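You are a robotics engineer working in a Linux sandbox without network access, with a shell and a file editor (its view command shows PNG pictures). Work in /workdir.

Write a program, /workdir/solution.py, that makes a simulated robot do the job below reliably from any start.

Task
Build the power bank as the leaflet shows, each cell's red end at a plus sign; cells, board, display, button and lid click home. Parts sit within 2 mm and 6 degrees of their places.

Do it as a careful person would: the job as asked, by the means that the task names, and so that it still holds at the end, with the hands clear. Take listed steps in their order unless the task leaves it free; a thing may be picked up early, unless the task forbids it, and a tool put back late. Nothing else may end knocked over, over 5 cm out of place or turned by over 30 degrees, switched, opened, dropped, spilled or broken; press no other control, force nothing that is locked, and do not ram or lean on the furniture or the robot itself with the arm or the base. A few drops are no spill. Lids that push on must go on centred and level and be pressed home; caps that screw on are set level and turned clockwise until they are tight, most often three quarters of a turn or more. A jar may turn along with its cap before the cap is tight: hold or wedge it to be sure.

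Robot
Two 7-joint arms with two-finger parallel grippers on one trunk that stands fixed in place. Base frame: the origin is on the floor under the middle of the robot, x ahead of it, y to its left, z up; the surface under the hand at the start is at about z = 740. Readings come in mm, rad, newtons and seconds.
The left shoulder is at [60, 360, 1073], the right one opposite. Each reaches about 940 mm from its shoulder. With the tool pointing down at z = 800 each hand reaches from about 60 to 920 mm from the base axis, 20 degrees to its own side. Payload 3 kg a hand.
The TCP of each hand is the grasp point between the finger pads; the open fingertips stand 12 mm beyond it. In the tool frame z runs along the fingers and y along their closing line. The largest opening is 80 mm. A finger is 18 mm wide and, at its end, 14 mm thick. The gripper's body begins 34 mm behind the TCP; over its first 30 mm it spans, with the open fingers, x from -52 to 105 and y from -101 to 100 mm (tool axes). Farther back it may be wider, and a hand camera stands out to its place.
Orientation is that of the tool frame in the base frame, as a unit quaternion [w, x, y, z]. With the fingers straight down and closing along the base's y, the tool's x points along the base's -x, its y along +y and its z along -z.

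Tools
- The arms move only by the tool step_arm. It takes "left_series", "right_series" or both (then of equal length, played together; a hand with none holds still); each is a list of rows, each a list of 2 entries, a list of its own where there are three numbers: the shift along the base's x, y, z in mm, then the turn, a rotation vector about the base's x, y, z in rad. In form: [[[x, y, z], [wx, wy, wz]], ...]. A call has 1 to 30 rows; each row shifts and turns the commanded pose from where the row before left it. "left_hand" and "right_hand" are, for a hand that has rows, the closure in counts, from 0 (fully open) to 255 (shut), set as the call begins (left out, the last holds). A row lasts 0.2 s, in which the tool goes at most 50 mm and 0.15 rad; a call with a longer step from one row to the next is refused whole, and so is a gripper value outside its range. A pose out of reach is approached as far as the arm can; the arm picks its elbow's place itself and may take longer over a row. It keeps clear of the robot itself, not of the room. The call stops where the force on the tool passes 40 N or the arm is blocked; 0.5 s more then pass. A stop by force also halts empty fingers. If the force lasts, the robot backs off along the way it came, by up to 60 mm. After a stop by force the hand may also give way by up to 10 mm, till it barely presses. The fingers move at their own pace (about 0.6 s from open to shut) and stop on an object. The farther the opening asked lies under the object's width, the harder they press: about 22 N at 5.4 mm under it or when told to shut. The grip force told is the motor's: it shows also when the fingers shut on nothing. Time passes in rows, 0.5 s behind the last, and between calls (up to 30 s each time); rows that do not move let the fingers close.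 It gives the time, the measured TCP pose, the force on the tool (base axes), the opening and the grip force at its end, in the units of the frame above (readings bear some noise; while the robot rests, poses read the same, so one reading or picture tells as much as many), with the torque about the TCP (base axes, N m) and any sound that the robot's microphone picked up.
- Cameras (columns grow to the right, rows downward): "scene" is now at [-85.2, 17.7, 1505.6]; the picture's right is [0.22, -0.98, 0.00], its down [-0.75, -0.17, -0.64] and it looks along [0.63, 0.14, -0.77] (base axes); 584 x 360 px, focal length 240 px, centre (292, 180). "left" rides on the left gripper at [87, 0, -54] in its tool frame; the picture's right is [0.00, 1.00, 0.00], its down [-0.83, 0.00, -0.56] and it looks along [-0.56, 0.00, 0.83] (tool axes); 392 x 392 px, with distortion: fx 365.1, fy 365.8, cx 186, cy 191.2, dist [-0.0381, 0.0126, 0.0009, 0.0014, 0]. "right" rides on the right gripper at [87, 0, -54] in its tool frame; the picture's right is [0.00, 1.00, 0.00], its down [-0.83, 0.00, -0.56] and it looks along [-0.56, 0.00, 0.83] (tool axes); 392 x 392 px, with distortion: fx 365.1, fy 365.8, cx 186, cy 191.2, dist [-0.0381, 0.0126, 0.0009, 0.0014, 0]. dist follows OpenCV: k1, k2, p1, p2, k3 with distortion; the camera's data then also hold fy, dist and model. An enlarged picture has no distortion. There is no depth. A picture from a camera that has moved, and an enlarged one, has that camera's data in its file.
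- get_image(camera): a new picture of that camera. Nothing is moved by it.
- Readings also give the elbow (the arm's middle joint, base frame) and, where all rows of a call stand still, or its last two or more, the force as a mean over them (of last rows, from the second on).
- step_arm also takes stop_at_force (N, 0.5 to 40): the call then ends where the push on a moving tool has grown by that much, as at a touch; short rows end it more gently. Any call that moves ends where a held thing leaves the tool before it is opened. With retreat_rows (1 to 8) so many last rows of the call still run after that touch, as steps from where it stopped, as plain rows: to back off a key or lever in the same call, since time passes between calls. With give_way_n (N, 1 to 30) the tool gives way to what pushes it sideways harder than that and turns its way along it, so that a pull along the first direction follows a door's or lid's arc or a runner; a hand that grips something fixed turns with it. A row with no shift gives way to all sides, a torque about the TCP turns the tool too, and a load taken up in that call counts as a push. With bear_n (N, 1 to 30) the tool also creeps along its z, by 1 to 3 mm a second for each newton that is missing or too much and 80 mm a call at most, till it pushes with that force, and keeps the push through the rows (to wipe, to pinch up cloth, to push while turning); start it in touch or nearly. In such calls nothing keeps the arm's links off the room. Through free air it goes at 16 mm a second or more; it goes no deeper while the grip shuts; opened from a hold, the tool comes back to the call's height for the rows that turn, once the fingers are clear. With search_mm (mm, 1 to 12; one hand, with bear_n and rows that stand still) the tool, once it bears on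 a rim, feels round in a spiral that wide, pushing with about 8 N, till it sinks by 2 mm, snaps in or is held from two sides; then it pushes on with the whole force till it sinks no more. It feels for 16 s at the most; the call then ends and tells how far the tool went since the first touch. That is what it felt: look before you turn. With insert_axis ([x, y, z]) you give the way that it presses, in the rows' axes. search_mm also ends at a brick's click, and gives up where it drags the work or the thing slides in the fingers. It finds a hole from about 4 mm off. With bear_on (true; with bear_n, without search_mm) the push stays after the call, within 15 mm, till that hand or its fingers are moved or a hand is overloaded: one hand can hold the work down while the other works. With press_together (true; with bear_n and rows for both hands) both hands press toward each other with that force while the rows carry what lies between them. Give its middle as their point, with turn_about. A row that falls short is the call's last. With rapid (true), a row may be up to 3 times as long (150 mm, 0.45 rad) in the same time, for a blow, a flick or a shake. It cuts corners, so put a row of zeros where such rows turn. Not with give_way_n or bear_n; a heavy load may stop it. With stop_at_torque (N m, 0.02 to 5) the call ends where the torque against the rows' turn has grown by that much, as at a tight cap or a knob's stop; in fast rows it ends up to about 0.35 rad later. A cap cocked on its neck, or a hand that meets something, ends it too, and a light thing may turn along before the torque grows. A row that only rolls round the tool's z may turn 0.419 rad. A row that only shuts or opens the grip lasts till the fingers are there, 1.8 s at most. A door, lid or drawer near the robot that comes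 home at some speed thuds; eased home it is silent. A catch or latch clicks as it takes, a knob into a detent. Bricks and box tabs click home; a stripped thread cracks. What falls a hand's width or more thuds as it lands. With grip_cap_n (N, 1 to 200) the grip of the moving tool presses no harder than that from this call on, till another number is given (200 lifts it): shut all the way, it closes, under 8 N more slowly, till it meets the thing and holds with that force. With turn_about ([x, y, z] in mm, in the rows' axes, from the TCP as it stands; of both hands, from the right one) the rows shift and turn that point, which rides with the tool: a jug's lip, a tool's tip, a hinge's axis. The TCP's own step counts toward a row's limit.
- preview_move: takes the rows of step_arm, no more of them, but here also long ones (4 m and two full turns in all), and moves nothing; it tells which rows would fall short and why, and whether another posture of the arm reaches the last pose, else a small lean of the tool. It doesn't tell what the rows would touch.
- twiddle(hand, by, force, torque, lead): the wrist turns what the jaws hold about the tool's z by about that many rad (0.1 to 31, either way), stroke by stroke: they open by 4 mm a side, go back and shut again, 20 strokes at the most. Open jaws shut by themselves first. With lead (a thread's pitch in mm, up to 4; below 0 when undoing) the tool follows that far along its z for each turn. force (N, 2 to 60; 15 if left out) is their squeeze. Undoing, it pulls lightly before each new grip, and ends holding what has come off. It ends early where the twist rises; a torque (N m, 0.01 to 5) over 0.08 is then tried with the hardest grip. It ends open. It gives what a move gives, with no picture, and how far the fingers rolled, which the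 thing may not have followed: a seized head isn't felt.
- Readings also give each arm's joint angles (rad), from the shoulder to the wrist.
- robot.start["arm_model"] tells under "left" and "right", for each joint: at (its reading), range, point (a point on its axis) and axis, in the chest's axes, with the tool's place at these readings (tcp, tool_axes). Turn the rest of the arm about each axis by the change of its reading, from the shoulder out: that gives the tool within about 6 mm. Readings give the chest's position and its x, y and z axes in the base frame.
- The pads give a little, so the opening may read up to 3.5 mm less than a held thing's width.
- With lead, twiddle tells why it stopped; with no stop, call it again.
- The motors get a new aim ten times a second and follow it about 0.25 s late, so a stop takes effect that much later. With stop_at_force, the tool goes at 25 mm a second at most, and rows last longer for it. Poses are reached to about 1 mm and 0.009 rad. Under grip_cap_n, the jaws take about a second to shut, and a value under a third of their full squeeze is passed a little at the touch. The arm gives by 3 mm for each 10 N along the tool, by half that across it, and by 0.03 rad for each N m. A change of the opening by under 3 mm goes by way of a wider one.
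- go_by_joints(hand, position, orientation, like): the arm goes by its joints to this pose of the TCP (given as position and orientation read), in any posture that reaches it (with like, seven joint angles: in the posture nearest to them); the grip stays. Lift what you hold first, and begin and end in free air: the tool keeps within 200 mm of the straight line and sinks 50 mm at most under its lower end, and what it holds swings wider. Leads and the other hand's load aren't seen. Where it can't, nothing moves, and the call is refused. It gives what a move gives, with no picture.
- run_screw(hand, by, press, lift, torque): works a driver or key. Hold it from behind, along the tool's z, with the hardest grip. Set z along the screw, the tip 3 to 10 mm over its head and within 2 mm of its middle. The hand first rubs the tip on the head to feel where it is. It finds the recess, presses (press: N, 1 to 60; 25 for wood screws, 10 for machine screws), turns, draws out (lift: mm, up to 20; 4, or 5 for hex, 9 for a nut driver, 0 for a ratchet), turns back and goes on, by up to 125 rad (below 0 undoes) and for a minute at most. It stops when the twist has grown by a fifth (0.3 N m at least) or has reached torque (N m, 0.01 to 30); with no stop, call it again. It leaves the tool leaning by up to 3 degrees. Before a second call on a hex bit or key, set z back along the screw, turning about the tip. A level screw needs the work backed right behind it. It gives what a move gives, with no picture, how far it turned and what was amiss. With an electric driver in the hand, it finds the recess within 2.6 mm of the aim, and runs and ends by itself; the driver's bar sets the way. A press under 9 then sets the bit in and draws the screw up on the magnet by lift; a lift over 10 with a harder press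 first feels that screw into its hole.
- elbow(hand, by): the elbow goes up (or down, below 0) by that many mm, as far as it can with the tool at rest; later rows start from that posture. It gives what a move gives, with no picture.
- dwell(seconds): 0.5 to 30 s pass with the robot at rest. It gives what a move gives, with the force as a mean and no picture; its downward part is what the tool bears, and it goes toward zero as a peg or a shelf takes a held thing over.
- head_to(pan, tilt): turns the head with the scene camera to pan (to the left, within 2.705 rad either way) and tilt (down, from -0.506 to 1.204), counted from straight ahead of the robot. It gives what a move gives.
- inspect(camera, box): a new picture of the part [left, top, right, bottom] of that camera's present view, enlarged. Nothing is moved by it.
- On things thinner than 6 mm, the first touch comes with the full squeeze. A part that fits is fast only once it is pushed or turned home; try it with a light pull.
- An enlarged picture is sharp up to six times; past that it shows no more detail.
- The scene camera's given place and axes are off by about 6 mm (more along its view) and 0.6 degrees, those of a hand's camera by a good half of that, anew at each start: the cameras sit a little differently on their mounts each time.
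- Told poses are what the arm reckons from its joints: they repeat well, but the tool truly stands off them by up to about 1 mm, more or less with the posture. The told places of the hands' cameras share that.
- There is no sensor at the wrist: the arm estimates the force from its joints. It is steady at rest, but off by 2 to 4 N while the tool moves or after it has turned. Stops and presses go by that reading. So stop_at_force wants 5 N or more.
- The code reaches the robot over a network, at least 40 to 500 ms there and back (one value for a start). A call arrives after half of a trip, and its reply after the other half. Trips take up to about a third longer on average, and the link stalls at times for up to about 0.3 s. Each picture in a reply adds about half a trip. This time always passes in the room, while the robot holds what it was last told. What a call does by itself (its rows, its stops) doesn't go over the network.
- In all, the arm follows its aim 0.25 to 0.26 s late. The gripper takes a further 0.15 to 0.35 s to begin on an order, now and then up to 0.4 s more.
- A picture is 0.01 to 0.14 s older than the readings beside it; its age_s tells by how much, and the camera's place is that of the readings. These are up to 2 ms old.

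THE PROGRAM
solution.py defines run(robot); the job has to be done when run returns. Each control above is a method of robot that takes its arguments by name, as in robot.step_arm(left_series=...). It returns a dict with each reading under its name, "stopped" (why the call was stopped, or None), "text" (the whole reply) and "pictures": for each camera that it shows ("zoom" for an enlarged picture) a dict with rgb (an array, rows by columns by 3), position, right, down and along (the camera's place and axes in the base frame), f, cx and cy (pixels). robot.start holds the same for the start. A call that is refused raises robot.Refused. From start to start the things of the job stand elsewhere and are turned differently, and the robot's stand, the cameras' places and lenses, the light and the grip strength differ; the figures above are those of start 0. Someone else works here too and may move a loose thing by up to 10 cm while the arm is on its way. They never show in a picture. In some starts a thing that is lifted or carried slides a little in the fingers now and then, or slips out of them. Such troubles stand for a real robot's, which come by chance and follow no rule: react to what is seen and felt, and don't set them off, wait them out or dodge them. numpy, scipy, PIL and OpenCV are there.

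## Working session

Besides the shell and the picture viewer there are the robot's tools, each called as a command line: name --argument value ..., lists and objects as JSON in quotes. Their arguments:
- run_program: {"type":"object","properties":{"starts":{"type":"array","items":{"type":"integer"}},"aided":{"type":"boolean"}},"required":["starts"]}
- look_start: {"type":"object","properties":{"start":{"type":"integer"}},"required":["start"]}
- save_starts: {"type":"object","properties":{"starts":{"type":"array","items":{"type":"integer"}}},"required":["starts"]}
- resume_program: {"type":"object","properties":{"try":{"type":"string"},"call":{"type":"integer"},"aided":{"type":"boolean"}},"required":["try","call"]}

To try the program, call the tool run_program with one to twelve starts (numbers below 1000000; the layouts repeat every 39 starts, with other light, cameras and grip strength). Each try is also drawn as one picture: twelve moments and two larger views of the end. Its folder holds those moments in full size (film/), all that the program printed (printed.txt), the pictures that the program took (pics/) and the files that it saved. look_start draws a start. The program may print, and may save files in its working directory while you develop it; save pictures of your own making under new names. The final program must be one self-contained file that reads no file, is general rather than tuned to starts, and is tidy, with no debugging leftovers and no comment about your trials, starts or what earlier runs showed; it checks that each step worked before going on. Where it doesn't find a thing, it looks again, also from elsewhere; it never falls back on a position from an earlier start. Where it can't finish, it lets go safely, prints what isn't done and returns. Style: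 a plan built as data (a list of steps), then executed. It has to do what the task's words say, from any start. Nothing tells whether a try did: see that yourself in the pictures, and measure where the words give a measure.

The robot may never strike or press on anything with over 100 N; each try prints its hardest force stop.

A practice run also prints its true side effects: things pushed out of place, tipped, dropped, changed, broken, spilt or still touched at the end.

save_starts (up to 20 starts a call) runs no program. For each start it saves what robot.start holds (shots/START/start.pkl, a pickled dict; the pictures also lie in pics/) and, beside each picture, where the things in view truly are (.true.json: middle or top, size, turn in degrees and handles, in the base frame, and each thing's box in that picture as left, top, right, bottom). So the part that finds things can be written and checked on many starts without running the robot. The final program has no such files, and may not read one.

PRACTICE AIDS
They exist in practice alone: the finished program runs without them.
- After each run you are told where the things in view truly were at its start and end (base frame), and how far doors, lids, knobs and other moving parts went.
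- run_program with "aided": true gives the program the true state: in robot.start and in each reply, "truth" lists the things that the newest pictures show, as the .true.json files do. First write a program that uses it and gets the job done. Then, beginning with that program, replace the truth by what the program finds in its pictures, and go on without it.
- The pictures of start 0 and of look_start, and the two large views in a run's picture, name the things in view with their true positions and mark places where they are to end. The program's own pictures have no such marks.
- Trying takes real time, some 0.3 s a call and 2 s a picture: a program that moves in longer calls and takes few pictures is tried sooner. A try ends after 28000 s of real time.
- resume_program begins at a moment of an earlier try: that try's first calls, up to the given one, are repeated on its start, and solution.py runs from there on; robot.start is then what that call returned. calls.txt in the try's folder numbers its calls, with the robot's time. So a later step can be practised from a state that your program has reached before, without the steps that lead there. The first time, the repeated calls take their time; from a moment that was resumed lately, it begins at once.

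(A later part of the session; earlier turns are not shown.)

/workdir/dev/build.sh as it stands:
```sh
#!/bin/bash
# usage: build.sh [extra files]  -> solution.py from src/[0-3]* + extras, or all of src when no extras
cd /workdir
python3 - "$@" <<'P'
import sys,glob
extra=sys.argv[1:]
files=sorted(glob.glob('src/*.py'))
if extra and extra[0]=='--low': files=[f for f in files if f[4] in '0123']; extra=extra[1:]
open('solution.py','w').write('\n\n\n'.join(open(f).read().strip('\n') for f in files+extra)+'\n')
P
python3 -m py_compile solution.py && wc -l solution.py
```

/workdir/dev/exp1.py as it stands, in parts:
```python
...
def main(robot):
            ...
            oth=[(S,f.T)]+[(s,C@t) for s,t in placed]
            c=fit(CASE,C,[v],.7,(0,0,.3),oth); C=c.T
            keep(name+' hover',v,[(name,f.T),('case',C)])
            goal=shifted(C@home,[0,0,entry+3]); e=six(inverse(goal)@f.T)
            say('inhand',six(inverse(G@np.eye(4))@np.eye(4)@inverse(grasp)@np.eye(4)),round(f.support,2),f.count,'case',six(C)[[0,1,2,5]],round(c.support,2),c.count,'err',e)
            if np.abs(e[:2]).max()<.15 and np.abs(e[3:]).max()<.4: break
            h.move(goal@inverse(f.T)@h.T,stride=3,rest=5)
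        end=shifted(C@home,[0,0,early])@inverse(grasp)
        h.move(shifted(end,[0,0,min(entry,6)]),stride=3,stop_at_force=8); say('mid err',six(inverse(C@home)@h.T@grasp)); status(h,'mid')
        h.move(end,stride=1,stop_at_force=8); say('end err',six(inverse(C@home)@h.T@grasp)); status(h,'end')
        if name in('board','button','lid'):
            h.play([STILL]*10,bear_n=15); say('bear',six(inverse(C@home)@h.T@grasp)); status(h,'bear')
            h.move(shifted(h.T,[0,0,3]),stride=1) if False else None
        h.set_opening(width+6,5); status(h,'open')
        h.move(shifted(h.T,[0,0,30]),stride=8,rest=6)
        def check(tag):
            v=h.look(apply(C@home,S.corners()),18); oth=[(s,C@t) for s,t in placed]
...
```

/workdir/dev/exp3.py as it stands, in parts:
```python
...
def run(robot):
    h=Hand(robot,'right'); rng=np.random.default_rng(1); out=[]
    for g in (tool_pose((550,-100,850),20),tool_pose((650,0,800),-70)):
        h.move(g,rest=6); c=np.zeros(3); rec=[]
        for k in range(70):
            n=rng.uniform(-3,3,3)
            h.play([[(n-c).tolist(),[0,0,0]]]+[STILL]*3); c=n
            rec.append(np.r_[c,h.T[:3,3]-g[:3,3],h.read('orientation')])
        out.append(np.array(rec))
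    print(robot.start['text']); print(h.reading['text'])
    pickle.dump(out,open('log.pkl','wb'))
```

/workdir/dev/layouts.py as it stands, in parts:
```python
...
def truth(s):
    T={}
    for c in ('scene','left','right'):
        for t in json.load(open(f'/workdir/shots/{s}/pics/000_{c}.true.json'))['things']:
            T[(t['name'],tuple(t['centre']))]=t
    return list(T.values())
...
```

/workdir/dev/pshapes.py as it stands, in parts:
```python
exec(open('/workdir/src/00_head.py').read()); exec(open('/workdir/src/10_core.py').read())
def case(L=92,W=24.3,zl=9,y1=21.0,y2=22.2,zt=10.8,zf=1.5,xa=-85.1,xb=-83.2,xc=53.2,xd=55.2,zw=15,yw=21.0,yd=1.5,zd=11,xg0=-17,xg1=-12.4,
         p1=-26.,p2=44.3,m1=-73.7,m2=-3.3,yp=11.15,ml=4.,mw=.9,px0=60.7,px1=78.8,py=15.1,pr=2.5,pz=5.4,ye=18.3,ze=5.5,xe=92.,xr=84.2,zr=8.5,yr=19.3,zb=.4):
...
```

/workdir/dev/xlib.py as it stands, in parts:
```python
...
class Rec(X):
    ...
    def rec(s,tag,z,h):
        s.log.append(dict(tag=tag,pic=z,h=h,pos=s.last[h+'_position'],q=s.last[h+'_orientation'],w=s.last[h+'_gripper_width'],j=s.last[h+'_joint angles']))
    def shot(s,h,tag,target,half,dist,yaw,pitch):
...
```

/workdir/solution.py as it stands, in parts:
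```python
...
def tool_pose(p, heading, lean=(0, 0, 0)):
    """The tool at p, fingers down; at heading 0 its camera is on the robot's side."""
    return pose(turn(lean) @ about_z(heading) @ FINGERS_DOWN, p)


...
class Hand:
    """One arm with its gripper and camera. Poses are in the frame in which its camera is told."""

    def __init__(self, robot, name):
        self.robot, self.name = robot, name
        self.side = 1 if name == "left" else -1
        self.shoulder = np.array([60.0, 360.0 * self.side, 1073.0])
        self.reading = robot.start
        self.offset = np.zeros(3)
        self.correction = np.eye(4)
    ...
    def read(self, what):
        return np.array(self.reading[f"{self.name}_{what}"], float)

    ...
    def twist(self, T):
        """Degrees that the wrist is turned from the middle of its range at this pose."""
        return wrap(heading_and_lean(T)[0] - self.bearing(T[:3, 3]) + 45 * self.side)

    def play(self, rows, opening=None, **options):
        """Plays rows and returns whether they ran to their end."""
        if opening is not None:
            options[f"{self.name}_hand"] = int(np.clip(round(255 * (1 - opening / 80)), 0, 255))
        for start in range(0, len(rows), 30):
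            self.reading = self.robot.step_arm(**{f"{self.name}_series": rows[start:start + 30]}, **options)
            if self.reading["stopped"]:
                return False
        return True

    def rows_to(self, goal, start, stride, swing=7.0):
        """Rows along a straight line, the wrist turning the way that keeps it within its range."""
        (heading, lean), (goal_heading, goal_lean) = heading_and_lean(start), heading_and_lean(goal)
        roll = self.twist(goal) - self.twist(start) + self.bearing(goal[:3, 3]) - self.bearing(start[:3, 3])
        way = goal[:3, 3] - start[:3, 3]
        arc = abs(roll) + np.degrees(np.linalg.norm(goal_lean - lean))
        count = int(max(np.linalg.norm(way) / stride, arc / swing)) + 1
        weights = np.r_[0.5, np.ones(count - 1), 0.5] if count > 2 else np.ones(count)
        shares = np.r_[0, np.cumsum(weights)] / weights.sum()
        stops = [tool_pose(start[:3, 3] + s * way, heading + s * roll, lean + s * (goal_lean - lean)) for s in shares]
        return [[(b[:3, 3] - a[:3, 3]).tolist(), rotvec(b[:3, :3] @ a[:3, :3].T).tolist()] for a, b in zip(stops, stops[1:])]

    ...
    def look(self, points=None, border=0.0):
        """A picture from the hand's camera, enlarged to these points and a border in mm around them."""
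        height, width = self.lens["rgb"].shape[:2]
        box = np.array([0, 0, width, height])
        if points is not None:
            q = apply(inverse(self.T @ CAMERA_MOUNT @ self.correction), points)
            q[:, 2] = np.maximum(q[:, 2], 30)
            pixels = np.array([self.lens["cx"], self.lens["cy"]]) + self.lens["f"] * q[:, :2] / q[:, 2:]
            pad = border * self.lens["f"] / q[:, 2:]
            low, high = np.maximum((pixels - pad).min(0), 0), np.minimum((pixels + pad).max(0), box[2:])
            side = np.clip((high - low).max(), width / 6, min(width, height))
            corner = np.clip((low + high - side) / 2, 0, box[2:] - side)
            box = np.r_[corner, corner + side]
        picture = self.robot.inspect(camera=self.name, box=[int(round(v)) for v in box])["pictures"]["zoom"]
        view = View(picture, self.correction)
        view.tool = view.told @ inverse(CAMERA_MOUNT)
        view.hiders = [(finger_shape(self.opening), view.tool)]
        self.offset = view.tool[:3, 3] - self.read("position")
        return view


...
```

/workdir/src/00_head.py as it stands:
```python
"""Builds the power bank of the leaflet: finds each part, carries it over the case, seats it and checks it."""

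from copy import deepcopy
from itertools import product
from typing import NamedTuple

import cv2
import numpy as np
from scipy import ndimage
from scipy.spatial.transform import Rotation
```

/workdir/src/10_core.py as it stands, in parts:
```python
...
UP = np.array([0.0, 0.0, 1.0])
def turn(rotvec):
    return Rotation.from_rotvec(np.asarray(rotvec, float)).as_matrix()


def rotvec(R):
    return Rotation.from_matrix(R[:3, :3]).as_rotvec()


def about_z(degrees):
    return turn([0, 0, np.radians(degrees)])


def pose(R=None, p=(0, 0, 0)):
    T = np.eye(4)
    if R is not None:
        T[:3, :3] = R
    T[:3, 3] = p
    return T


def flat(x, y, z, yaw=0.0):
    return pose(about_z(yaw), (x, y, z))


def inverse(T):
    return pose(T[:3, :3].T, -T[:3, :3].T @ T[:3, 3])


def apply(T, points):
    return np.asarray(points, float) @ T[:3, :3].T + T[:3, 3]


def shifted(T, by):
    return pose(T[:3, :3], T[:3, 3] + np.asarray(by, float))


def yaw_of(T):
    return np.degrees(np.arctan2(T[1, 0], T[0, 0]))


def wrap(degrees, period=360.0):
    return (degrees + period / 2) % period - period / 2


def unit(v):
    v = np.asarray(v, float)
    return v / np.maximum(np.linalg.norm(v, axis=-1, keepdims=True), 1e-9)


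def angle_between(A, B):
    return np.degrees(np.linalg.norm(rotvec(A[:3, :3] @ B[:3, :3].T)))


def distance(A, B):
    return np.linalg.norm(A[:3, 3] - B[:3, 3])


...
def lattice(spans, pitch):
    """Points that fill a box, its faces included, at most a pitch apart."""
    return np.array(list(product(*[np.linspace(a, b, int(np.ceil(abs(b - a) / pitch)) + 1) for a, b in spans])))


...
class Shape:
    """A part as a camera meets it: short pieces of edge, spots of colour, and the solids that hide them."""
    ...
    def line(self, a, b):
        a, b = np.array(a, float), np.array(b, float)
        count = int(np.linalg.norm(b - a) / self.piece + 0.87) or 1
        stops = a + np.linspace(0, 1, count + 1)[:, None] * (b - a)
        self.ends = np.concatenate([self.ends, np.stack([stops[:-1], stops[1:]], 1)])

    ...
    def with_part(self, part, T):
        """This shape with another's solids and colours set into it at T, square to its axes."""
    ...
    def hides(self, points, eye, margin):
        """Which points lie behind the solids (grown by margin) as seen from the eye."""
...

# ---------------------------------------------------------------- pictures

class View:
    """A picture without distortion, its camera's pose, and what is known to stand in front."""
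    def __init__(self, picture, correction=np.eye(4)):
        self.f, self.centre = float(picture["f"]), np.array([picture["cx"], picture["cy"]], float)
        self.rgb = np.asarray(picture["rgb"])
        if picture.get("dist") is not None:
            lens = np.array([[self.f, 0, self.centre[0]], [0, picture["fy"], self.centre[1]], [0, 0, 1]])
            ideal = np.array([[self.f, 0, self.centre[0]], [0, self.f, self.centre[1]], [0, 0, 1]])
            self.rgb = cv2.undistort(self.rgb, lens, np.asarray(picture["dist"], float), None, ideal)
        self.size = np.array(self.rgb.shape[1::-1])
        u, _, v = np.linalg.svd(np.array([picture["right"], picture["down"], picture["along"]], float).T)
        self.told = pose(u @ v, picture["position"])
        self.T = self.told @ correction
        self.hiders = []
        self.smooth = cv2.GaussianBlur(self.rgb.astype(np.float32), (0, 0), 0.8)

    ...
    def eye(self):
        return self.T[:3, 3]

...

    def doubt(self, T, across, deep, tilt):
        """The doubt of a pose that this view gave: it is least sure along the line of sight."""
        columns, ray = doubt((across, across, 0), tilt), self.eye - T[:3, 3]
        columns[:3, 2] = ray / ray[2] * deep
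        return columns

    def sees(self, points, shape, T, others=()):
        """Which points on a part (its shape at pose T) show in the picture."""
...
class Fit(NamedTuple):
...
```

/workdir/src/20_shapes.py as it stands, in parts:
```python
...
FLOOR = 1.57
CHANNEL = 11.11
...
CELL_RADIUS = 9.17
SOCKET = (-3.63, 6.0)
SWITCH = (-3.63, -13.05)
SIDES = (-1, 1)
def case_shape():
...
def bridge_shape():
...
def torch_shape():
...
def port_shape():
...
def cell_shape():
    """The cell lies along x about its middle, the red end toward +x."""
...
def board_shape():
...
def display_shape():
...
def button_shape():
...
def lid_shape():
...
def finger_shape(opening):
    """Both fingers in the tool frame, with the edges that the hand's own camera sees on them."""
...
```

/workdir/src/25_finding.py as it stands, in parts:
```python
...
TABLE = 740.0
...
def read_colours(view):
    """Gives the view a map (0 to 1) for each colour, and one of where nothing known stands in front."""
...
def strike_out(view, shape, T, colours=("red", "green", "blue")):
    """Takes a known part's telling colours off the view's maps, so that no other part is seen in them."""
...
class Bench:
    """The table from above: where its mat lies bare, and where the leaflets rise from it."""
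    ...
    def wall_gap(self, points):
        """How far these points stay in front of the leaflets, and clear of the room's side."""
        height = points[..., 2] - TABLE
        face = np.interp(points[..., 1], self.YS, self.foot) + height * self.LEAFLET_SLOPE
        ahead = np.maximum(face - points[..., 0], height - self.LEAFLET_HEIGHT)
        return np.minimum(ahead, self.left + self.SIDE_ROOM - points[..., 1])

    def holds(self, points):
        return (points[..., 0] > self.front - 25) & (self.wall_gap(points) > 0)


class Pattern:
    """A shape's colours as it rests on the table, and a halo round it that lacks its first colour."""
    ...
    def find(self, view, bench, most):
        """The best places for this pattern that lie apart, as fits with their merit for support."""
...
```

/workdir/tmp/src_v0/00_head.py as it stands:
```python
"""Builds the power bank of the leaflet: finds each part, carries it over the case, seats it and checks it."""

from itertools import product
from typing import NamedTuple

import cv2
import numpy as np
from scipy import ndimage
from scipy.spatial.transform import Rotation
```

```bash
cd /workdir && cat > src/30_hand.py <<'E'
# ---------------------------------------------------------------- the hands

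FINGERS_DOWN = np.diag([-1.0, 1.0, -1.0])
CAMERA_MOUNT = pose(np.array([[0, -0.82687, -0.56239], [1, 0, 0], [0, -0.56239, 0.82687]]), (86.5, 0, -53.1))
FINGERTIP = 12.0
WIDEST = 80.0
STILL = [[0.0, 0.0, 0.0], [0.0, 0.0, 0.0]]

FINGER_POINTS = np.r_[lattice([(-6, 6), (0, 14.3), (12, 12)], 2.5),
                      [(k * x, y, z) for k in SIDES for x, z in ((8, 10.8), (9, 8), (9, 2), (9, -5)) for y in np.linspace(0, 14.3, 7)],
                      lattice([(-11, 11), (22, 22), (-30, -5.5)], 8)]
BODY_POINTS = np.r_[lattice([(-20, 20), (-101, 101), (-34, -34)], 13), lattice([(-20, 20), (-101, 101), (-100, -100)], 50),
                    lattice([(-52, -52), (-17, 17), (-84, -43)], 20), lattice([(-44, 44), (-44, 44), (-200, -105)], 90),
                    [(x, y, z) for x, z in ((94, -48), (111, -72), (92, -85), (75, -61)) for y in (-21, 0, 21)]]


def gripper_points(opening):
    """Points on the outside of the gripper, in the tool frame."""
    finger = FINGER_POINTS + [0, opening / 2, 0]
    return np.r_[finger, finger * [1, -1, 1], BODY_POINTS]


def tool_pose(p, heading, lean=(0, 0, 0)):
    """The tool at p, fingers down; at heading 0 its camera is on the robot's side."""
    return pose(turn(lean) @ about_z(heading) @ FINGERS_DOWN, p)


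def heading_and_lean(T):
    axis = np.cross(-UP, T[:3, 2])
    lean = unit(axis) * np.arctan2(np.linalg.norm(axis), -T[2, 2])
    return yaw_of(turn(-lean) @ T[:3, :3] @ FINGERS_DOWN), lean


class Hand:
    """One arm with its gripper and camera. Poses are in the frame in which its camera is told."""

    REACH, MOST_TWIST = 795.0, 158.0

    def __init__(self, robot, name):
        self.robot, self.name = robot, name
        self.side = 1 if name == "left" else -1
        self.shoulder = np.array([60.0, 360.0 * self.side, 1073.0])
        self.reading = robot.start
        self.lens = robot.start["pictures"][name]
        self.offset = np.zeros(3)
        self.correction = None
        self.aim = self.T
        self.clicks = 0

    def read(self, what):
        return np.array(self.reading[f"{self.name}_{what}"], float)

    @property
    def T(self):
        w, x, y, z = self.read("orientation")
        return pose(Rotation.from_quat([x, y, z, w]).as_matrix(), self.read("position") + self.offset)

    @property
    def opening(self):
        return float(self.read("gripper_width"))

    def bearing(self, p):
        return np.degrees(np.arctan2(p[1] - self.shoulder[1], p[0] - self.shoulder[0]))

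    def span(self, p):
        return np.linalg.norm(p[:2] - self.shoulder[:2])

    def twist(self, T):
        """Degrees that the wrist is turned from the middle of its range at this pose."""
        return wrap(heading_and_lean(T)[0] - self.bearing(T[:3, 3]) + 45 * self.side)

    def strain(self, T):
        """How near this pose comes to the ends of the arm's reach and twist; infinite beyond them."""
        outward = T[:2, 2] @ unit(T[:2, 3] - self.shoulder[:2])
        spare = self.REACH + min(outward * 140, outward * 230) - self.span(T[:3, 3])
        twist = abs(self.twist(T)) / self.MOST_TWIST
        return np.exp(-spare / 15) + twist ** 4 if spare > 0 and twist < 1 else np.inf

    def play(self, rows, opening=None, **options):
        """Plays rows and returns whether they ran to their end."""
        if opening is not None:
            options[f"{self.name}_hand"] = int(np.clip(round(255 * (1 - opening / WIDEST)), 0, 255))
        for start in range(0, len(rows), 30):
            self.reading = self.robot.step_arm(**{f"{self.name}_series": rows[start:start + 30]}, **options)
            self.clicks += any(sound in self.reading["text"] for sound in ("snap", "click"))
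            if self.reading["stopped"]:
                self.aim = self.T
                return False
        return True

    def rows_to(self, goal, start, stride, swing=7.0):
        """Rows along a straight line, the wrist turning the way that keeps it within its range."""
        (heading, lean), (goal_heading, goal_lean) = heading_and_lean(start), heading_and_lean(goal)
        roll = self.twist(goal) - self.twist(start) + self.bearing(goal[:3, 3]) - self.bearing(start[:3, 3])
        way = goal[:3, 3] - start[:3, 3]
        arc = abs(roll) + np.degrees(np.linalg.norm(goal_lean - lean))
        count = int(max(np.linalg.norm(way) / stride, arc / swing)) + 1
        weights = np.r_[0.5, np.ones(count - 1), 0.5] if count > 2 else np.ones(count)
        shares = np.r_[0, np.cumsum(weights)] / weights.sum()
        stops = [tool_pose(start[:3, 3] + s * way, heading + s * roll, lean + s * (goal_lean - lean)) for s in shares]
        return [[(b[:3, 3] - a[:3, 3]).tolist(), rotvec(b[:3, :3] @ a[:3, :3].T).tolist()] for a, b in zip(stops, stops[1:])]

    def move(self, *goals, stride=40.0, rest=4, **options):
        """Goes through these poses and returns whether nothing stopped the arm."""
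        rows = []
        for goal in goals:
            rows, self.aim = rows + self.rows_to(goal, self.aim, stride), goal
        if not self.play(rows + [STILL] * rest, **options):
            return False
        if rest >= 4 and "stop_at_force" not in options:
            miss = self.T[:3, 3] - self.aim[:3, 3]
            far = np.linalg.norm(miss) > 4 or angle_between(self.T, self.aim) > 2
            self.aim = self.T if far else shifted(self.aim, 0.3 * miss)
        return True

    def slide(self, to, **options):
        """Moves the TCP to this point and leaves the tool turned as it is."""
        return self.move(pose(self.aim[:3, :3], to), **options)

    def rise(self, by, **options):
        return self.slide(self.aim[:3, 3] + by * UP, **{"stride": 12.0, **options})

    def set_opening(self, opening):
        self.play([STILL] * 5, opening=opening)

    def look(self, points=None, border=0.0):
        """A picture from the hand's camera, enlarged to these points and a border in mm around them."""
        correction = np.eye(4) if self.correction is None else self.correction
        height, width = self.lens["rgb"].shape[:2]
        box = np.array([0, 0, width, height])
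        if points is not None:
            q = apply(inverse(self.T @ CAMERA_MOUNT @ correction), points)
            q[:, 2] = np.maximum(q[:, 2], 30)
            pixels = np.array([self.lens["cx"], self.lens["cy"]]) + self.lens["f"] * q[:, :2] / q[:, 2:]
            pad = border * self.lens["f"] / q[:, 2:]
            low, high = np.maximum((pixels - pad).min(0), 0), np.minimum((pixels + pad).max(0), box[2:])
            side = np.clip((high - low).max(), width / 6, min(width, height))
            corner = np.clip((low + high - side) / 2, 0, box[2:] - side)
            box = np.r_[corner, corner + side]
        picture = self.robot.inspect(camera=self.name, box=[int(round(v)) for v in box])["pictures"]["zoom"]
        view = View(picture, correction)
        view.tool = view.told @ inverse(CAMERA_MOUNT)
        view.hiders = [(finger_shape(self.opening), view.tool)]
        change = view.tool[:3, 3] - self.T[:3, 3]
        self.offset, self.aim = self.offset + change, shifted(self.aim, change)
        return view

    def calibrate(self):
        """Finds how the camera truly sits on its mount, from where it sees the fingers."""
        self.set_opening(30)
        view = self.look(apply(self.T, [(9, -30, -6), (9, 30, 12)]), 8)
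        fingers, view.hiders = finger_shape(self.opening), []
        found = fit(fingers, view.tool, view, doubt(3.5, (0, 0, 0.3), view.tool))
        found = fit(fingers, found.T, view, doubt(0.7, (0, 0, 0.3), view.tool))
        if found.support > 0.5:
            self.correction = inverse(view.told) @ view.tool @ inverse(found.T) @ view.T
        self.set_opening(WIDEST)
E
cat > src/40_plan.py <<'E'
# ---------------------------------------------------------------- the parts, and the plan

class Grip(NamedTuple):
    G: np.ndarray           # the tool's pose in the part's frame
    width: float
    cost: float


def grips(points, headings, width, leans=(0,), cost=0.0):
    """Grips with the fingertips' ends at these points, the tool leaning about its closing line."""
    found = []
    for point, heading, lean in product(points, headings, np.radians(leans)):
        R = about_z(heading) @ FINGERS_DOWN @ turn([0, lean, 0])
        pad = np.add(point, (4 + 5 * abs(np.sin(lean))) * UP)
        found.append(Grip(pose(R, pad - 8 * R[:, 2]), width, cost + 3 * abs(lean)))
    return found


class Kind:
    """A kind of part: its looks, the grips that set it in, and more grips that only move it about."""

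    def __init__(self, name, shape, turns, setting, moving=(), rolls=False):
        self.name, self.shape, self.rolls = name, shape, rolls
        self.turns = [flat(0, 0, 0, degrees) for degrees in turns]
        self.setting, self.moving = setting, [*setting, *moving]
        self.pattern = Pattern(shape, np.eye(4))
        self.size = self.pattern.size

    def middle(self, T):
        return apply(T, self.shape.middle())

    def corners(self, T):
        return apply(T, self.shape.corners())

    def tidy(self, T):
        """The same place, a round cell rolled so that its y is level."""
        if not self.rolls:
            return T
        across = unit(np.cross(UP, T[:3, 0]))
        return pose(np.c_[T[:3, 0], across, np.cross(T[:3, 0], across)], T[:3, 3])


ACROSS, ALONG, ROUND = (0, 180), (90, 270), range(0, 360, 30)
LEANS = (-28, -20, -10, 0, 10, 20, 28)


def plate(name, shape):
    return Kind(name, shape, (0, 180), grips([(0, 0, 10.5)], ACROSS, 40.6),
                grips([(0, 0, 10.5)], ACROSS, 40.6, LEANS) + grips([(0, 0, 10.5)], ALONG, 4.4, LEANS, 1))


CASE = Kind("case", case_shape(), (0,), [], grips([(x, 0, 2.0) for x in (-15, -45, 30)], ACROSS, 48.6, LEANS))
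BRIDGE, TORCH, PORT = plate("contact bridge", bridge_shape()), plate("torch plate", torch_shape()), plate("port plate", port_shape())
CELL = Kind("cell", cell_shape(), (0,), grips([(0, 0, 3.5)], ALONG, 65.0),
            grips([(x, 0, -4.5) for x in (-15, 0, 15)], ACROSS, 18.3, LEANS, 0.5), rolls=True)
BOARD = Kind("charging board", board_shape(), (0,), grips([(-3.6, 0.5, 5.8)], ACROSS, 35.0),
             grips([(-3.6, 0.5, 3.0)], ACROSS, 35.0, LEANS) + grips([(0.4, 6, 3.0)], ALONG, 25.0, LEANS, 0.5))
DISPLAY = Kind("display", display_shape(), (0, 180), grips([(0, 0, 2.0)], ACROSS, 21.0),
               grips([(0, 0, 1.5)], ACROSS, 21.0, LEANS) + grips([(0, 0, 1.5)], ALONG, 13.9, LEANS, 0.5))
BUTTON = Kind("button", button_shape(), range(0, 360, 90), grips([(0, 0, 5.0)], ROUND, 10.4), grips([(0, 0, 3.0)], ROUND, 10.4, LEANS))
LID = Kind("lid", lid_shape(), (0,), grips([(55, 0, 5.0)], (180,), 48.3) + grips([(-55, 0, 5.0)], (0,), 48.3, cost=0.5),
           grips([(x, 0, 3.0) for x in (-55, 0, 55)], ACROSS, 48.3, LEANS, 0.5))
KINDS = (CASE, LID, CELL, PORT, BOARD, BRIDGE, TORCH, DISPLAY, BUTTON)


class Step(NamedTuple):
    title: str
    kind: Kind
    home: tuple             # the part's place in the case's frame
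    let_go: tuple           # least and most height over its place at which the fingers may open
    presses: tuple = ()     # where on the part the shut fingers press it home
    peek: float = 0.0       # how far a long part is held aside, for the camera to see the case under it


ON_CELL = ((0, 0, CELL_RADIUS),)
PLAN = [
    Step("contact bridge", BRIDGE, (-14.62, 0, FLOOR), (0.5, 4)),
    Step("first far cell", CELL, (-49.85, CHANNEL, 10.75), (3, 9), ON_CELL),
    Step("second far cell", CELL, (-49.85, -CHANNEL, 10.75), (3, 9), ON_CELL),
    Step("first near cell", CELL, (20.55, CHANNEL, 10.75), (3, 9), ON_CELL),
    Step("second near cell", CELL, (20.55, -CHANNEL, 10.75), (3, 9), ON_CELL),
    Step("charging board", BOARD, (70, 0, 5.58), (0.5, 3), ((SOCKET[0], 8, 11.04),)),
    Step("display", DISPLAY, (70 + SOCKET[0], SOCKET[1], 14.86), (0.5, 3.5), ((0, 0, 4.92),)),
    Step("button", BUTTON, (70 + SWITCH[0], SWITCH[1], 14.9), (0.5, 3), ((0, 0, 9.7),)),
    Step("torch plate", TORCH, (-88, 0, FLOOR), (0.5, 5)),
    Step("port plate", PORT, (88, 0, FLOOR), (0.5, 5)),
    Step("lid", LID, (0, 0, 9), (0.3, 2), ((0, 0, 13.5), (45, 0, 13.5), (-60, 0, 13.5)), 30.0),
]
E
cat > src/50_scene.py <<'E'
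# ---------------------------------------------------------------- what is known of the table

class Choice(NamedTuple):
    """A way to take a part and where to bring it."""
    cost: float
    hand: Hand
    grip: Grip
    opening: float
    goal: np.ndarray


class Scene:
    """Where the case and the loose parts were seen, what the case holds, and what a hand can do there."""

    def __init__(self, hands):
        self.hands = hands
        self.bench = None
        self.case = None
        self.assembly = CASE.shape
        self.loose = Counter([CASE, *(step.kind for step in PLAN)])
        self.seen = {kind: [] for kind in KINDS}
        self.failed = []

    def shape_of(self, kind):
        return self.assembly if kind is CASE else kind.shape

    def seat(self, step):
        self.assembly = self.assembly.with_part(step.kind.shape, pose(p=step.home))
        self.loose[step.kind] -= 1
        self.failed = []
        CASE.pattern = Pattern(self.assembly, np.eye(4))

    def note(self, view):
        """Takes over what a wide view shows, in place of what was seen there before."""
        for kind in KINDS:
            count = self.loose[kind]
            new = [s for s in kind.pattern.find(view, self.bench, count + 2) if s.support > 0.3] if count else []
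            old = [s for s in self.seen[kind] if not view.shows(kind.corners(s.T))]
            self.seen[kind] = []
            for sighting in sorted(new + old, key=lambda s: -s.support):
                if all(distance(sighting.T, s.T) > np.clip(0.25 * kind.size, 15, 40) for s in self.seen[kind]):
                    self.seen[kind].append(sighting)
            if kind in (CASE, CELL, PORT):
                for sighting in new[:count]:
                    if sighting.support > 0.5:
                        strike_out(view, self.shape_of(kind), sighting.T)
            if kind is CASE and self.case is not None:
                strike_out(view, self.assembly, self.case)

    def forget(self, kind, T):
        self.seen[kind] = [s for s in self.seen[kind] if distance(s.T, T) > np.clip(0.25 * kind.size, 17, 40)]

    def things(self, but, at):
        """Shapes and poses of all that lies about, without the part of this kind at this pose."""
        found = [] if but is CASE or self.case is None else [(self.assembly, self.case)]
        for kind in KINDS[1:]:
            others = [s for s in self.seen[kind] if kind is not but or distance(s.T, at) > 17]
            found += [(kind.shape, s.T) for s in others[:self.loose[kind] - (kind is but)] if s.support > 0.4]
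        return found

    def crowding(self, points, things):
        """A cost for how near these points come to things on their way down; infinite for table and wall."""
        if points[:, 2].min() < TABLE + 0.5 or self.bench.wall_gap(points).min() < 8:
            return np.inf
        low = points[points[:, 2] < TABLE + 45]
        for margin, cost in ((0.3, 30.0), (2.5, 4.0), (5.0, 1.0)):
            if any(covers(shape, T, low, margin) for shape, T in things):
                return cost
        return 0.0

    def effort(self, hand, T, opening, things):
        """A cost for bringing this hand's tool to this pose."""
        strain = hand.strain(T)
        if strain == np.inf:
            return strain
        again = sum(distance(T, F) < 8 and angle_between(T, F) < 12 for F in self.failed)
        return strain + 6 * again + self.crowding(apply(T, gripper_points(opening)), things)

    def takings(self, kind, P, some_grips):
        """The ways to take the part at P with one of these grips, the cheapest first."""
        things, found = self.things(kind, P), []
        for hand, grip, (spare, cost) in product(self.hands, some_grips, ((13, 0), (7, 1.5))):
            opening = min(grip.width + spare, WIDEST)
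            found.append(Choice(cost + grip.cost + self.effort(hand, P @ grip.G, opening, things), hand, grip, opening, None))
        return sorted((c for c in found if c.cost < np.inf), key=lambda c: c.cost)

    def setting_effort(self, step, hand, grip, goal, things):
        return self.effort(hand, shifted(goal @ grip.G, step.let_go[0] * UP), grip.width + 6, things)

    def direct(self, step, P, case=None):
        """The best way to take the part at P straight to its place, if there is one."""
        home = (self.case if case is None else case) @ pose(p=step.home)
        things = [t for t in self.things(step.kind, P) if t[0] is not self.assembly]
        best = Choice(np.inf, None, None, 0, None)
        for taking in self.takings(step.kind, P, step.kind.setting):
            for goal in (home @ turned for turned in step.kind.turns if taking.cost < best.cost):
                cost = taking.cost + self.setting_effort(step, taking.hand, taking.grip, goal, things)
                if cost < best.cost:
                    best = taking._replace(cost=cost, goal=goal)
        return best

    def release_height(self, step, tool, opening):
        """The least height over its place at which a part can be let go, the fingers clear of the case."""
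        points = apply(tool, gripper_points(opening))
        heights = np.arange(step.let_go[0], step.let_go[1] + 0.1, 0.25)
        return next((h for h in heights if not covers(self.assembly, self.case, points + h * UP, 0.9)), None)


def covers(shape, T, points, margin):
    """Whether any of these points lies within or under a thing, grown by the margin."""
    points = apply(inverse(T), points)
    points = points[(np.abs(points - shape.middle()) < np.ptp(shape.corners(), axis=0) / 2 + 15).all(1)]
    return len(points) > 0 and shape.hides(points, 1e5 * T[2, :3], margin).any()
E
cat > src/60_builder.py <<'E'
# ---------------------------------------------------------------- doing the work

class Mishap(Exception):
    """Something went otherwise than planned; the builder looks again and tries anew."""


class Held(NamedTuple):
    kind: Kind
    grip: Grip
    origin: np.ndarray
    inside: np.ndarray      # the part's pose in the tool frame


class Builder:
    CARRY = TABLE + 36.0
    HOVER = 28.0
    STATIONS = {"right": [(x, -60) for x in (380, 540, 700)] + [(x, -290) for x in (700, 540, 380)],
                "left": [(x, 170) for x in (380, 540, 700)] + [(x, 400) for x in (700, 540, 380)]}

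    def __init__(self, robot):
        self.hands = [Hand(robot, "right"), Hand(robot, "left")]
        self.hand = self.hands[1]
        self.scene = Scene(self.hands)
        self.held = None

    # ---- moving

    def travel(self, goal, **options):
        """Up, across and down to the goal, keeping away from the leaflets."""
        hand, bench = self.hand, self.scene.bench
        outline = gripper_points(WIDEST)
        if self.held:
            outline = np.r_[outline, self.held.kind.corners(self.held.inside)]
        ends = [shifted(T, max(0, self.CARRY - apply(T, outline)[:, 2].min()) * UP) for T in (hand.aim, goal)]
        way = [ends[0], ends[1], goal]
        if bench:
            radius = np.linalg.norm(outline[:, :2], axis=1).max()
            limit = bench.nearest_foot(ends[0][1, 3], ends[1][1, 3], radius) - radius
            if angle_between(*ends) > 8 or distance(*ends) > 150:
                way[1:1] = [shifted(T, [min(0, limit - T[0, 3]), 0, 0]) for T in ends]
        way = [b for a, b in zip([hand.aim] + way, way) if distance(a, b) > 0.1 or angle_between(a, b) > 0.1]
        if not hand.move(*way, **options):
            raise Mishap(f"the {hand.name} hand stopped on its way: {hand.reading['stopped']}")
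        if options.get("rest", 4) and (distance(hand.T, goal) > 6 or angle_between(hand.T, goal) > 4):
            self.scene.failed.append(goal)
            raise Mishap(f"the {hand.name} hand falls short")

    def park(self):
        self.travel(tool_pose((350, 400 * self.hand.side, 950), 0), opening=WIDEST)

    def use(self, hand):
        if hand is not self.hand:
            self.park()
            self.hand = hand

    # ---- looking

    def survey(self, heading=0.0):
        """Looks over the whole table with both hands."""
        views = []
        for hand in sorted(self.hands, key=lambda h: h is self.hand):
            self.use(hand)
            for x, y in self.STATIONS[hand.name]:
                if not hand.move(tool_pose((x, y, 937), heading), opening=WIDEST):
                    raise Mishap("the arm was stopped while looking round")
                if hand.correction is None:
                    hand.calibrate()
                views.append(read_colours(hand.look()))
        self.scene.bench = Bench(views)
        self.scene.seen = {kind: [] for kind in KINDS}
        for view in views:
            self.scene.note(view)

    def overlook(self, point, aside=0.0):
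        """Brings a camera over this point, a hand's length away, and notes what lies there."""
        self.use(min(self.hands, key=lambda h: h.span(point) - 80 * (h is self.hand and h.span(point) < 780)))
        hand = self.hand
        heading = 0.6 * hand.bearing(point) + aside
        place = np.r_[point[:2], TABLE + 140] - about_z(heading) @ [45, 0, 0]
        place[:2] -= unit(place[:2] - hand.shoulder[:2]) * max(0, hand.span(place) - 770)
        place[0] = min(place[0], self.scene.bench.nearest_foot(place[1], place[1], 110) - 45)
        self.travel(tool_pose(place, heading), opening=WIDEST)
        view = read_colours(hand.look())
        self.scene.note(view)
        return view

    def confirm(self, kind, guess, wide):
        """The exact pose of a sighting, if an enlarged picture shows that kind's edges there."""
        shape = self.scene.shape_of(kind)
        view = self.hand.look(kind.corners(guess), 9)
        guesses = [guess, guess @ flat(0, 0, 0, 180)] if kind in (CASE, LID) else [guess]
        columns = view.doubt(guess, 1.5 + 0.012 * kind.size, 7, (3, 3, min(250 / kind.size, 7)))
        found = max((fit(shape, T, view, columns) for T in guesses), key=lambda f: f.support)
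        found = fit(shape, kind.tidy(found.T), view, view.doubt(found.T, 0.7, 3, 2))
        merit = kind.pattern.merit((found.T @ inverse(kind.pattern.rest))[None], wide)[0]
        return Fit(kind.tidy(found.T), merit) if found.support > 0.5 and merit > 0.35 else None

    def locate(self, kind):
        """Finds a part of this kind, looking round anew and from other sides if need be."""
        scene = self.scene
        for aside in (0, 35, -35):
            if aside:
                self.survey(aside / 2)
            dismissed = []
            for _ in range(4):
                sightings = [s for s in scene.seen[kind] if all(distance(s.T, T) > 20 for T in dismissed)]
                if not sightings:
                    break
                guess = max(sightings, key=lambda s: min(s.support, 0.7) - 0.1 * sum(distance(s.T, F) < 40 for F in scene.failed))
                wide = self.overlook(kind.middle(guess.T), aside)
                near = [s for s in scene.seen[kind] if wide.shows(kind.corners(s.T))]
                for sighting in sorted(near, key=lambda s: distance(s.T, guess.T) / 100 - s.support)[:2]:
                    found = self.confirm(kind, sighting.T, wide)
                    scene.forget(kind, sighting.T)
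                    if found:
                        scene.seen[kind].insert(0, found)
                        return found.T
                    dismissed.append(sighting.T)
                if not near:
                    dismissed.append(guess.T)
        raise Mishap(f"no {kind.name} is to be seen")

    def see_case(self, view, others=(), off=1.5):
        """Takes the case's pose anew from a close view."""
        scene = self.scene
        for size in (off, 3 * off):
            found = fit(scene.assembly, scene.case, view, doubt((size, size, off), (0.1, 0.1, 0.6 * size)), others)
            if found.support > 0.5:
                scene.case = found.T
                return
        scene.case = None
        raise Mishap("the case is not where it was")

    def see_held(self, view):
        """Takes the held part's pose in the fingers anew from a close view."""
        kind, guess = self.held.kind, view.tool @ self.held.inside
        for size in (1, 3):
            swing = min(6.0, 300 / kind.size)
            found = fit(kind.shape, guess, view, doubt(np.array([1.2, 0.3, 1.2]) * size, np.array([0.7, swing, 0.7]) * size, view.tool))
            if found.support > 0.5:
                self.held = self.held._replace(inside=inverse(view.tool) @ kind.tidy(found.T))
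                return found.T
        raise Mishap(f"the {kind.name} does not show between the fingers")

    # ---- handling

    def pick(self, kind, P, choice):
        """Looks at the part once more from close by, takes it and lifts it."""
        self.use(choice.hand)
        hand, grip, shape = self.hand, choice.grip, self.scene.shape_of(kind)
        self.travel(shifted(P @ grip.G, 30 * UP), opening=choice.opening)
        view = hand.look(kind.corners(P), 8)
        found = fit(shape, P, view, doubt((1.5, 1.5, 2), (1.5, 1.5, min(2, 100 / kind.size))))
        if found.support < 0.5:
            raise Mishap(f"the {kind.name} is not where it was")
        P = kind.tidy(found.T)
        tool = P @ grip.G
        self.scene.failed.append(tool)
        hand.move(shifted(tool, 22 * UP), stride=10, rest=1)
        if not hand.move(tool, stride=4, stop_at_force=9):
            hand.rise(30)
            raise Mishap(f"the fingers met something on their way to the {kind.name}")
        hand.set_opening(0)
        if not -4.5 < hand.opening - grip.width < 2.5:
            hand.set_opening(choice.opening)
            hand.rise(30)
            raise Mishap(f"the fingers did not close on the {kind.name} as they should")
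        self.scene.failed.pop()
        self.scene.forget(kind, P)
        self.held = Held(kind, grip, P, inverse(hand.T) @ P)
        hand.rise(20, stride=8, rest=0)

    def carry(self, goal):
        """Brings the held part to this pose."""
        self.travel(goal @ inverse(self.held.inside), stride=30)
        if self.hand.opening < self.held.grip.width - 5:
            raise Mishap(f"the {self.held.kind.name} left the fingers")

    def lower(self, goal):
        """Lowers the held part to this pose without turning it; returns the height that it stopped short by."""
        hand, kind = self.hand, self.held.kind
        end = kind.middle(goal) - (hand.T @ self.held.inside)[:3, :3] @ kind.shape.middle() - hand.T[:3, :3] @ self.held.inside[:3, 3]
        if hand.slide(end + 8 * UP, stride=3, rest=2, stop_at_force=7):
            hand.slide(end, stride=1.5, stop_at_force=7)
        return hand.T[2, 3] - end[2]

    def let_go(self):
        self.hand.set_opening(min(self.held.grip.width + 6, WIDEST))
        self.held = None
        self.hand.rise(28)

    def put_down(self, goal):
        """Sets the held part on the table at this pose."""
        kind = self.held.kind
        self.carry(shifted(goal, 25 * UP))
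        self.lower(shifted(goal, 0.5 * UP))
        self.let_go()
        self.scene.seen[kind].insert(0, Fit(goal, 1.0))

    def align(self, step, goal_in_case):
        """Holds the part over its place, as the camera shows both."""
        hand, scene, kind = self.hand, self.scene, step.kind
        lift = self.HOVER - kind.corners(goal_in_case)[:, 2].min()
        for _ in range(3):
            hover = shifted(scene.case @ goal_in_case, lift * UP)
            aside = -step.peek * (hover @ inverse(self.held.inside))[:3, 0]
            self.carry(shifted(hover, aside))
            view = hand.look(np.r_[kind.corners(hand.T @ self.held.inside), kind.corners(scene.case @ goal_in_case)], 20)
            part = self.see_held(view)
            self.see_case(view, [(kind.shape, part)])
            wanted = shifted(scene.case @ goal_in_case, lift * UP)
            if distance(shifted(wanted, aside), part) < 3 and angle_between(wanted, part) < 3:
                break
        hand.move(wanted @ inverse(self.held.inside), stride=8)

    def set_in(self, step, goal):
        """Lowers the held part into its place and lets it go."""
        hand, scene = self.hand, self.scene
        goal_in_case = inverse(scene.case) @ goal
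        for _ in range(4):
            self.align(step, goal_in_case)
            goal = scene.case @ goal_in_case
            height = scene.release_height(step, goal @ inverse(self.held.inside), self.held.grip.width + 7)
            if height is None:
                raise Mishap(f"the fingers have no room to set the {step.kind.name} in")
            if self.lower(shifted(goal, height * UP)) < 1.5:
                self.let_go()
                return goal_in_case
            hand.rise(15)
        raise Mishap(f"the {step.kind.name} does not go into its place")

    def offset_of(self, step, goal_in_case):
        """How far the part lies off its place: shift in the case's axes and turn in degrees."""
        scene, kind = self.scene, step.kind
        goal = scene.case @ goal_in_case
        view = self.hand.look(kind.corners(goal), 20)
        guess = shifted(goal, UP)
        found = fit(kind.shape, guess, view, doubt((1, 1, 2.5), min(3, 200 / kind.size)), [(scene.assembly, scene.case)])
        self.see_case(view, [(kind.shape, found.T)])
        if found.support < 0.45:
            raise Mishap(f"the {kind.name} does not show in its place")
        part = kind.tidy(inverse(scene.case) @ found.T)
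        return kind.middle(part) - kind.middle(goal_in_case), angle_between(part, goal_in_case)

    def press(self, step, goal_in_case, force):
        """Presses on the part with shut fingers; returns how far over their places the pressed points stay."""
        hand, proud = self.hand, []
        hand.set_opening(0)
        for point in step.presses:
            end = apply(self.scene.case @ pose(p=step.home), point) + FINGERTIP * UP
            hand.slide(end + 9 * UP, stride=15, rest=1)
            hand.slide(end - 9 * UP, stride=1.5, stop_at_force=force)
            proud.append(hand.T[2, 3] - end[2])
            hand.slide(end + 12 * UP, stride=8, rest=0)
        hand.slide(end + 30 * UP, stride=10, opening=50)
        return proud

    def do(self, step):
        """One try at a step of the plan."""
        scene, kind = self.scene, step.kind
        if scene.case is None:
            scene.case = self.locate(CASE)
        P = self.locate(kind)
        choice = scene.direct(step, P)
        if choice.cost == np.inf:
            raise Mishap(f"no hand can bring the {kind.name} to the case")
        self.pick(kind, P, choice)
        self.hand.clicks = 0
        goal = self.set_in(step, choice.goal)
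        self.offset_of(step, goal)
        if step.presses:
            self.press(step, goal, 14)
            self.offset_of(step, goal)
        scene.seat(step)

    def recover(self):
        """Frees the hand after a mishap."""
        if self.held and self.hand.opening > self.held.grip.width - 5:
            self.put_down(self.held.origin)
        self.held = None

    def build(self):
        self.survey()
        for step in PLAN:
            for _ in range(2):
                try:
                    self.do(step)
                    break
                except Mishap as mishap:
                    print(f"{step.title}: {mishap}")
                    self.recover()
            else:
                break
        self.park()


def run(robot):
    Builder(robot).build()
E
python3 - <<'E'
s=open('src/00_head.py').read()
s=s.replace('from copy import deepcopy','from collections import Counter\nfrom copy import deepcopy')
open('src/00_head.py','w').write(s)
s=open('src/10_core.py').read()
s=s.replace('''    def doubt(self, T, across''','''    def shows(self, points):
        """Whether all these points lie in the picture, with nothing known in front of them."""
        return self.sees(points, Shape(), np.eye(4)).all()

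    def doubt(self, T, across''')
open('src/10_core.py','w').write(s)
s=open('src/25_finding.py').read()
s=s.replace('''    def holds(self, points):''','''    def nearest_foot(self, y0, y1, beside):
        """The least x of the leaflets' foot between these two y and so far beside them."""
        return self.foot[np.abs(self.YS - (y0 + y1) / 2) < abs(y1 - y0) / 2 + beside].min()

    def holds(self, points):''')
open('src/25_finding.py','w').write(s)
E
cat > dev/debug.py <<'E'
# ---------------------------------------------------------------- development hooks
import pickle, traceback, sys, time
LOG=[]; OUT=[]; STATE={'truth':{}}
def fmt(x):
    if isinstance(x,np.ndarray): return '['+' '.join(f'{v:.2f}' if abs(v)<100 else f'{v:.1f}' for v in x.ravel())+']'
    if isinstance(x,(float,np.floating)): return f'{x:.2f}'
    if isinstance(x,(tuple,list)): return '('+' '.join(fmt(v) for v in x)+')'
    return str(x)
def say(*a): OUT.append(' '.join(fmt(x) for x in a))
def six(T):
    R=about_z(-yaw_of(T))@T[:3,:3]; return np.r_[T[:3,3],np.degrees(rotvec(R))[:2],yaw_of(T)]
def err6(T): return np.r_[T[:3,3],np.degrees(rotvec(T))]
def name_of(shape):
    for k in KINDS:
        if k.shape is shape: return k.name
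    return 'case' if len(shape.blocks)>10 else 'fingers'
_fit=fit
def fit(shape,guess,view,columns,others=()):
    f=_fit(shape,guess,view,columns,others); who=sys._getframe(1).f_code.co_name
    if who=='<genexpr>': who=sys._getframe(2).f_code.co_name
    if not hasattr(view,'idx'): view.idx=-1
    else: LOG[view.idx]['fits'].append(dict(who=who,name=name_of(shape),guess=guess,columns=columns,T=f.T,support=f.support,others=[(name_of(s),T) for s,T in others]))
    say(f'    fit#{view.idx} {who} {name_of(shape)} s={f.support:.2f}',six(f.T),'d',np.r_[apply(f.T,shape.middle())-apply(guess,shape.middle()),angle_between(f.T,guess)]); return f
_look=Hand.look
def look(self,*a,**k):
    v=_look(self,*a,**k); v.idx=len(LOG); b=STATE['b']
    LOG.append(dict(pic=dict(rgb=v.rgb,f=v.f,cx=v.centre[0],cy=v.centre[1],position=v.T[:3,3],right=v.T[:3,0],down=v.T[:3,1],along=v.T[:3,2]),tool=v.tool,opening=self.opening,hand=self.name,who=sys._getframe(1).f_code.co_name,fits=[],seated=sum(1 for _ in STATE['seated']),truth=STATE.get('last')))
    return v
Hand.look=look
_play=Hand.play
def play(self,rows,opening=None,**o):
    r=_play(self,rows,opening,**o); t=self.reading
    extra=[l for l in t['text'].split('\n') if l and not l.startswith(('left','right','chest','head','time','truth'))]
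    if extra or t['stopped'] or 'stop_at_force' in o: say('      play t=%.0f'%t['time'],self.T[:3,3],'aim',self.aim[:3,3],'F',self.read('contact_force'),'w',self.opening,(t['stopped'] or '')[:60],[e[:90] for e in extra])
    return r
Hand.play=play
def trace(cls,name,show):
    f=getattr(cls,name)
    def g(self,*a,**k):
        try: r=f(self,*a,**k)
        except Mishap as m:
            if not getattr(m,'told',0): say('  !!',name,m); m.told=1
            raise
        show(self,r,*a); return r
    setattr(cls,name,g)
_do=Builder.do
def do(self,step): say('=====',step.title,'t=%.0f'%self.hand.reading['time']); return _do(self,step)
Builder.do=do
trace(Hand,'calibrate',lambda s,r: say('  calib',s.name,None if s.correction is None else err6(s.correction)))
trace(Builder,'survey',lambda s,r,*a: say('  survey',*[f"{k.name}:"+','.join(f'{x.support:.2f}@{x.T[0,3]:.0f}/{x.T[1,3]:.0f}' for x in v[:s.scene.loose[k]+1]) for k,v in s.scene.seen.items() if v]))
trace(Builder,'confirm',lambda s,r,k,*a: say('  confirm',k.name,r and r.support))
trace(Builder,'pick',lambda s,r,k,P,c: say('  picked',k.name,c.hand.name,'cost',c.cost,'w',s.hand.opening,'twist',s.hand.twist(s.hand.T)))
trace(Builder,'see_held',lambda s,r,v: say('  inhand',err6(s.held.grip.G@s.held.inside)))
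trace(Builder,'align',lambda s,r,st,g: say('  aligned',err6(inverse(s.scene.case@g)@s.hand.T@s.held.inside)))
trace(Builder,'lower',lambda s,r,g: say('  lowered',err6(inverse(g)@s.hand.T@s.held.inside)))
trace(Scene,'release_height',lambda s,r,*a: say('  release at',r))
trace(Builder,'offset_of',lambda s,r,*a: say('  offset',r,'clicks',s.hand.clicks))
trace(Builder,'press',lambda s,r,*a: say('  pressed',r,'clicks',s.hand.clicks))
trace(Scene,'seat',lambda s,r,st: STATE['seated'].append(st.title))
class Spy:
    def __init__(s,r): s.r=r
    def __getattr__(s,n):
        f=getattr(s.r,n)
        if not callable(f) or n=='Refused': return f
        def g(**k):
            r=f(**k)
            if isinstance(r,dict) and r.get('truth'): STATE['last']=r['truth']
            return r
        return g
def run(robot):
    b=STATE['b']=Builder(Spy(robot)); STATE['seated']=[]
    try: b.build()
    except Exception: say(traceback.format_exc()); print(traceback.format_exc()[-600:])
    finally:
        print('seated',len(STATE['seated']),'t=%.0f'%b.hand.reading['time'])
        pickle.dump(LOG,open('log.pkl','wb')); open('trace.txt','w').write('\n'.join(OUT))
E
dev/build.sh dev/debug.py && python3 -c "
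import time;t=time.time();import solution;print(time.time()-t)"; python3 - <<'E'
import sys; sys.path.insert(0,'/workdir/dev')
from layouts import *
for s in range(39):
    T=truth(s); c=[t for t in T if t['name']=='power bank case']
    if c:
        c=np.array(c[0]['centre']); print(s,int(np.hypot(c[0]-60,c[1]-360)),int(np.hypot(c[0]-60,c[1]+360)),end=' | ')
E
```

```text
1491 solution.py
0.44681429862976074
0 621 774 | 1 706 820 | 2 725 804 | 3 729 746 | 4 807 757 | 5 727 786 | 6 585 538 | 7 676 685 | 8 638 697 | 9 785 790 | 10 763 842 | 11 775 885 | 12 783 852 | 13 687 658 | 14 796 880 | 15 828 740 | 16 714 718 | 17 768 849 | 18 560 681 | 19 555 502 | 20 662 793 | 21 800 819 | 22 715 665 | 23 702 843 | 24 653 767 | 25 785 784 | 26 587 645 | 27 781 716 | 28 624 681 | 29 876 828 | 30 647 631 | 31 619 669 | 32 731 742 | 33 676 744 | 34 681 710 | 35 693 706 | 36 737 722 | 37 762 715 | 38 710 793 | 
```

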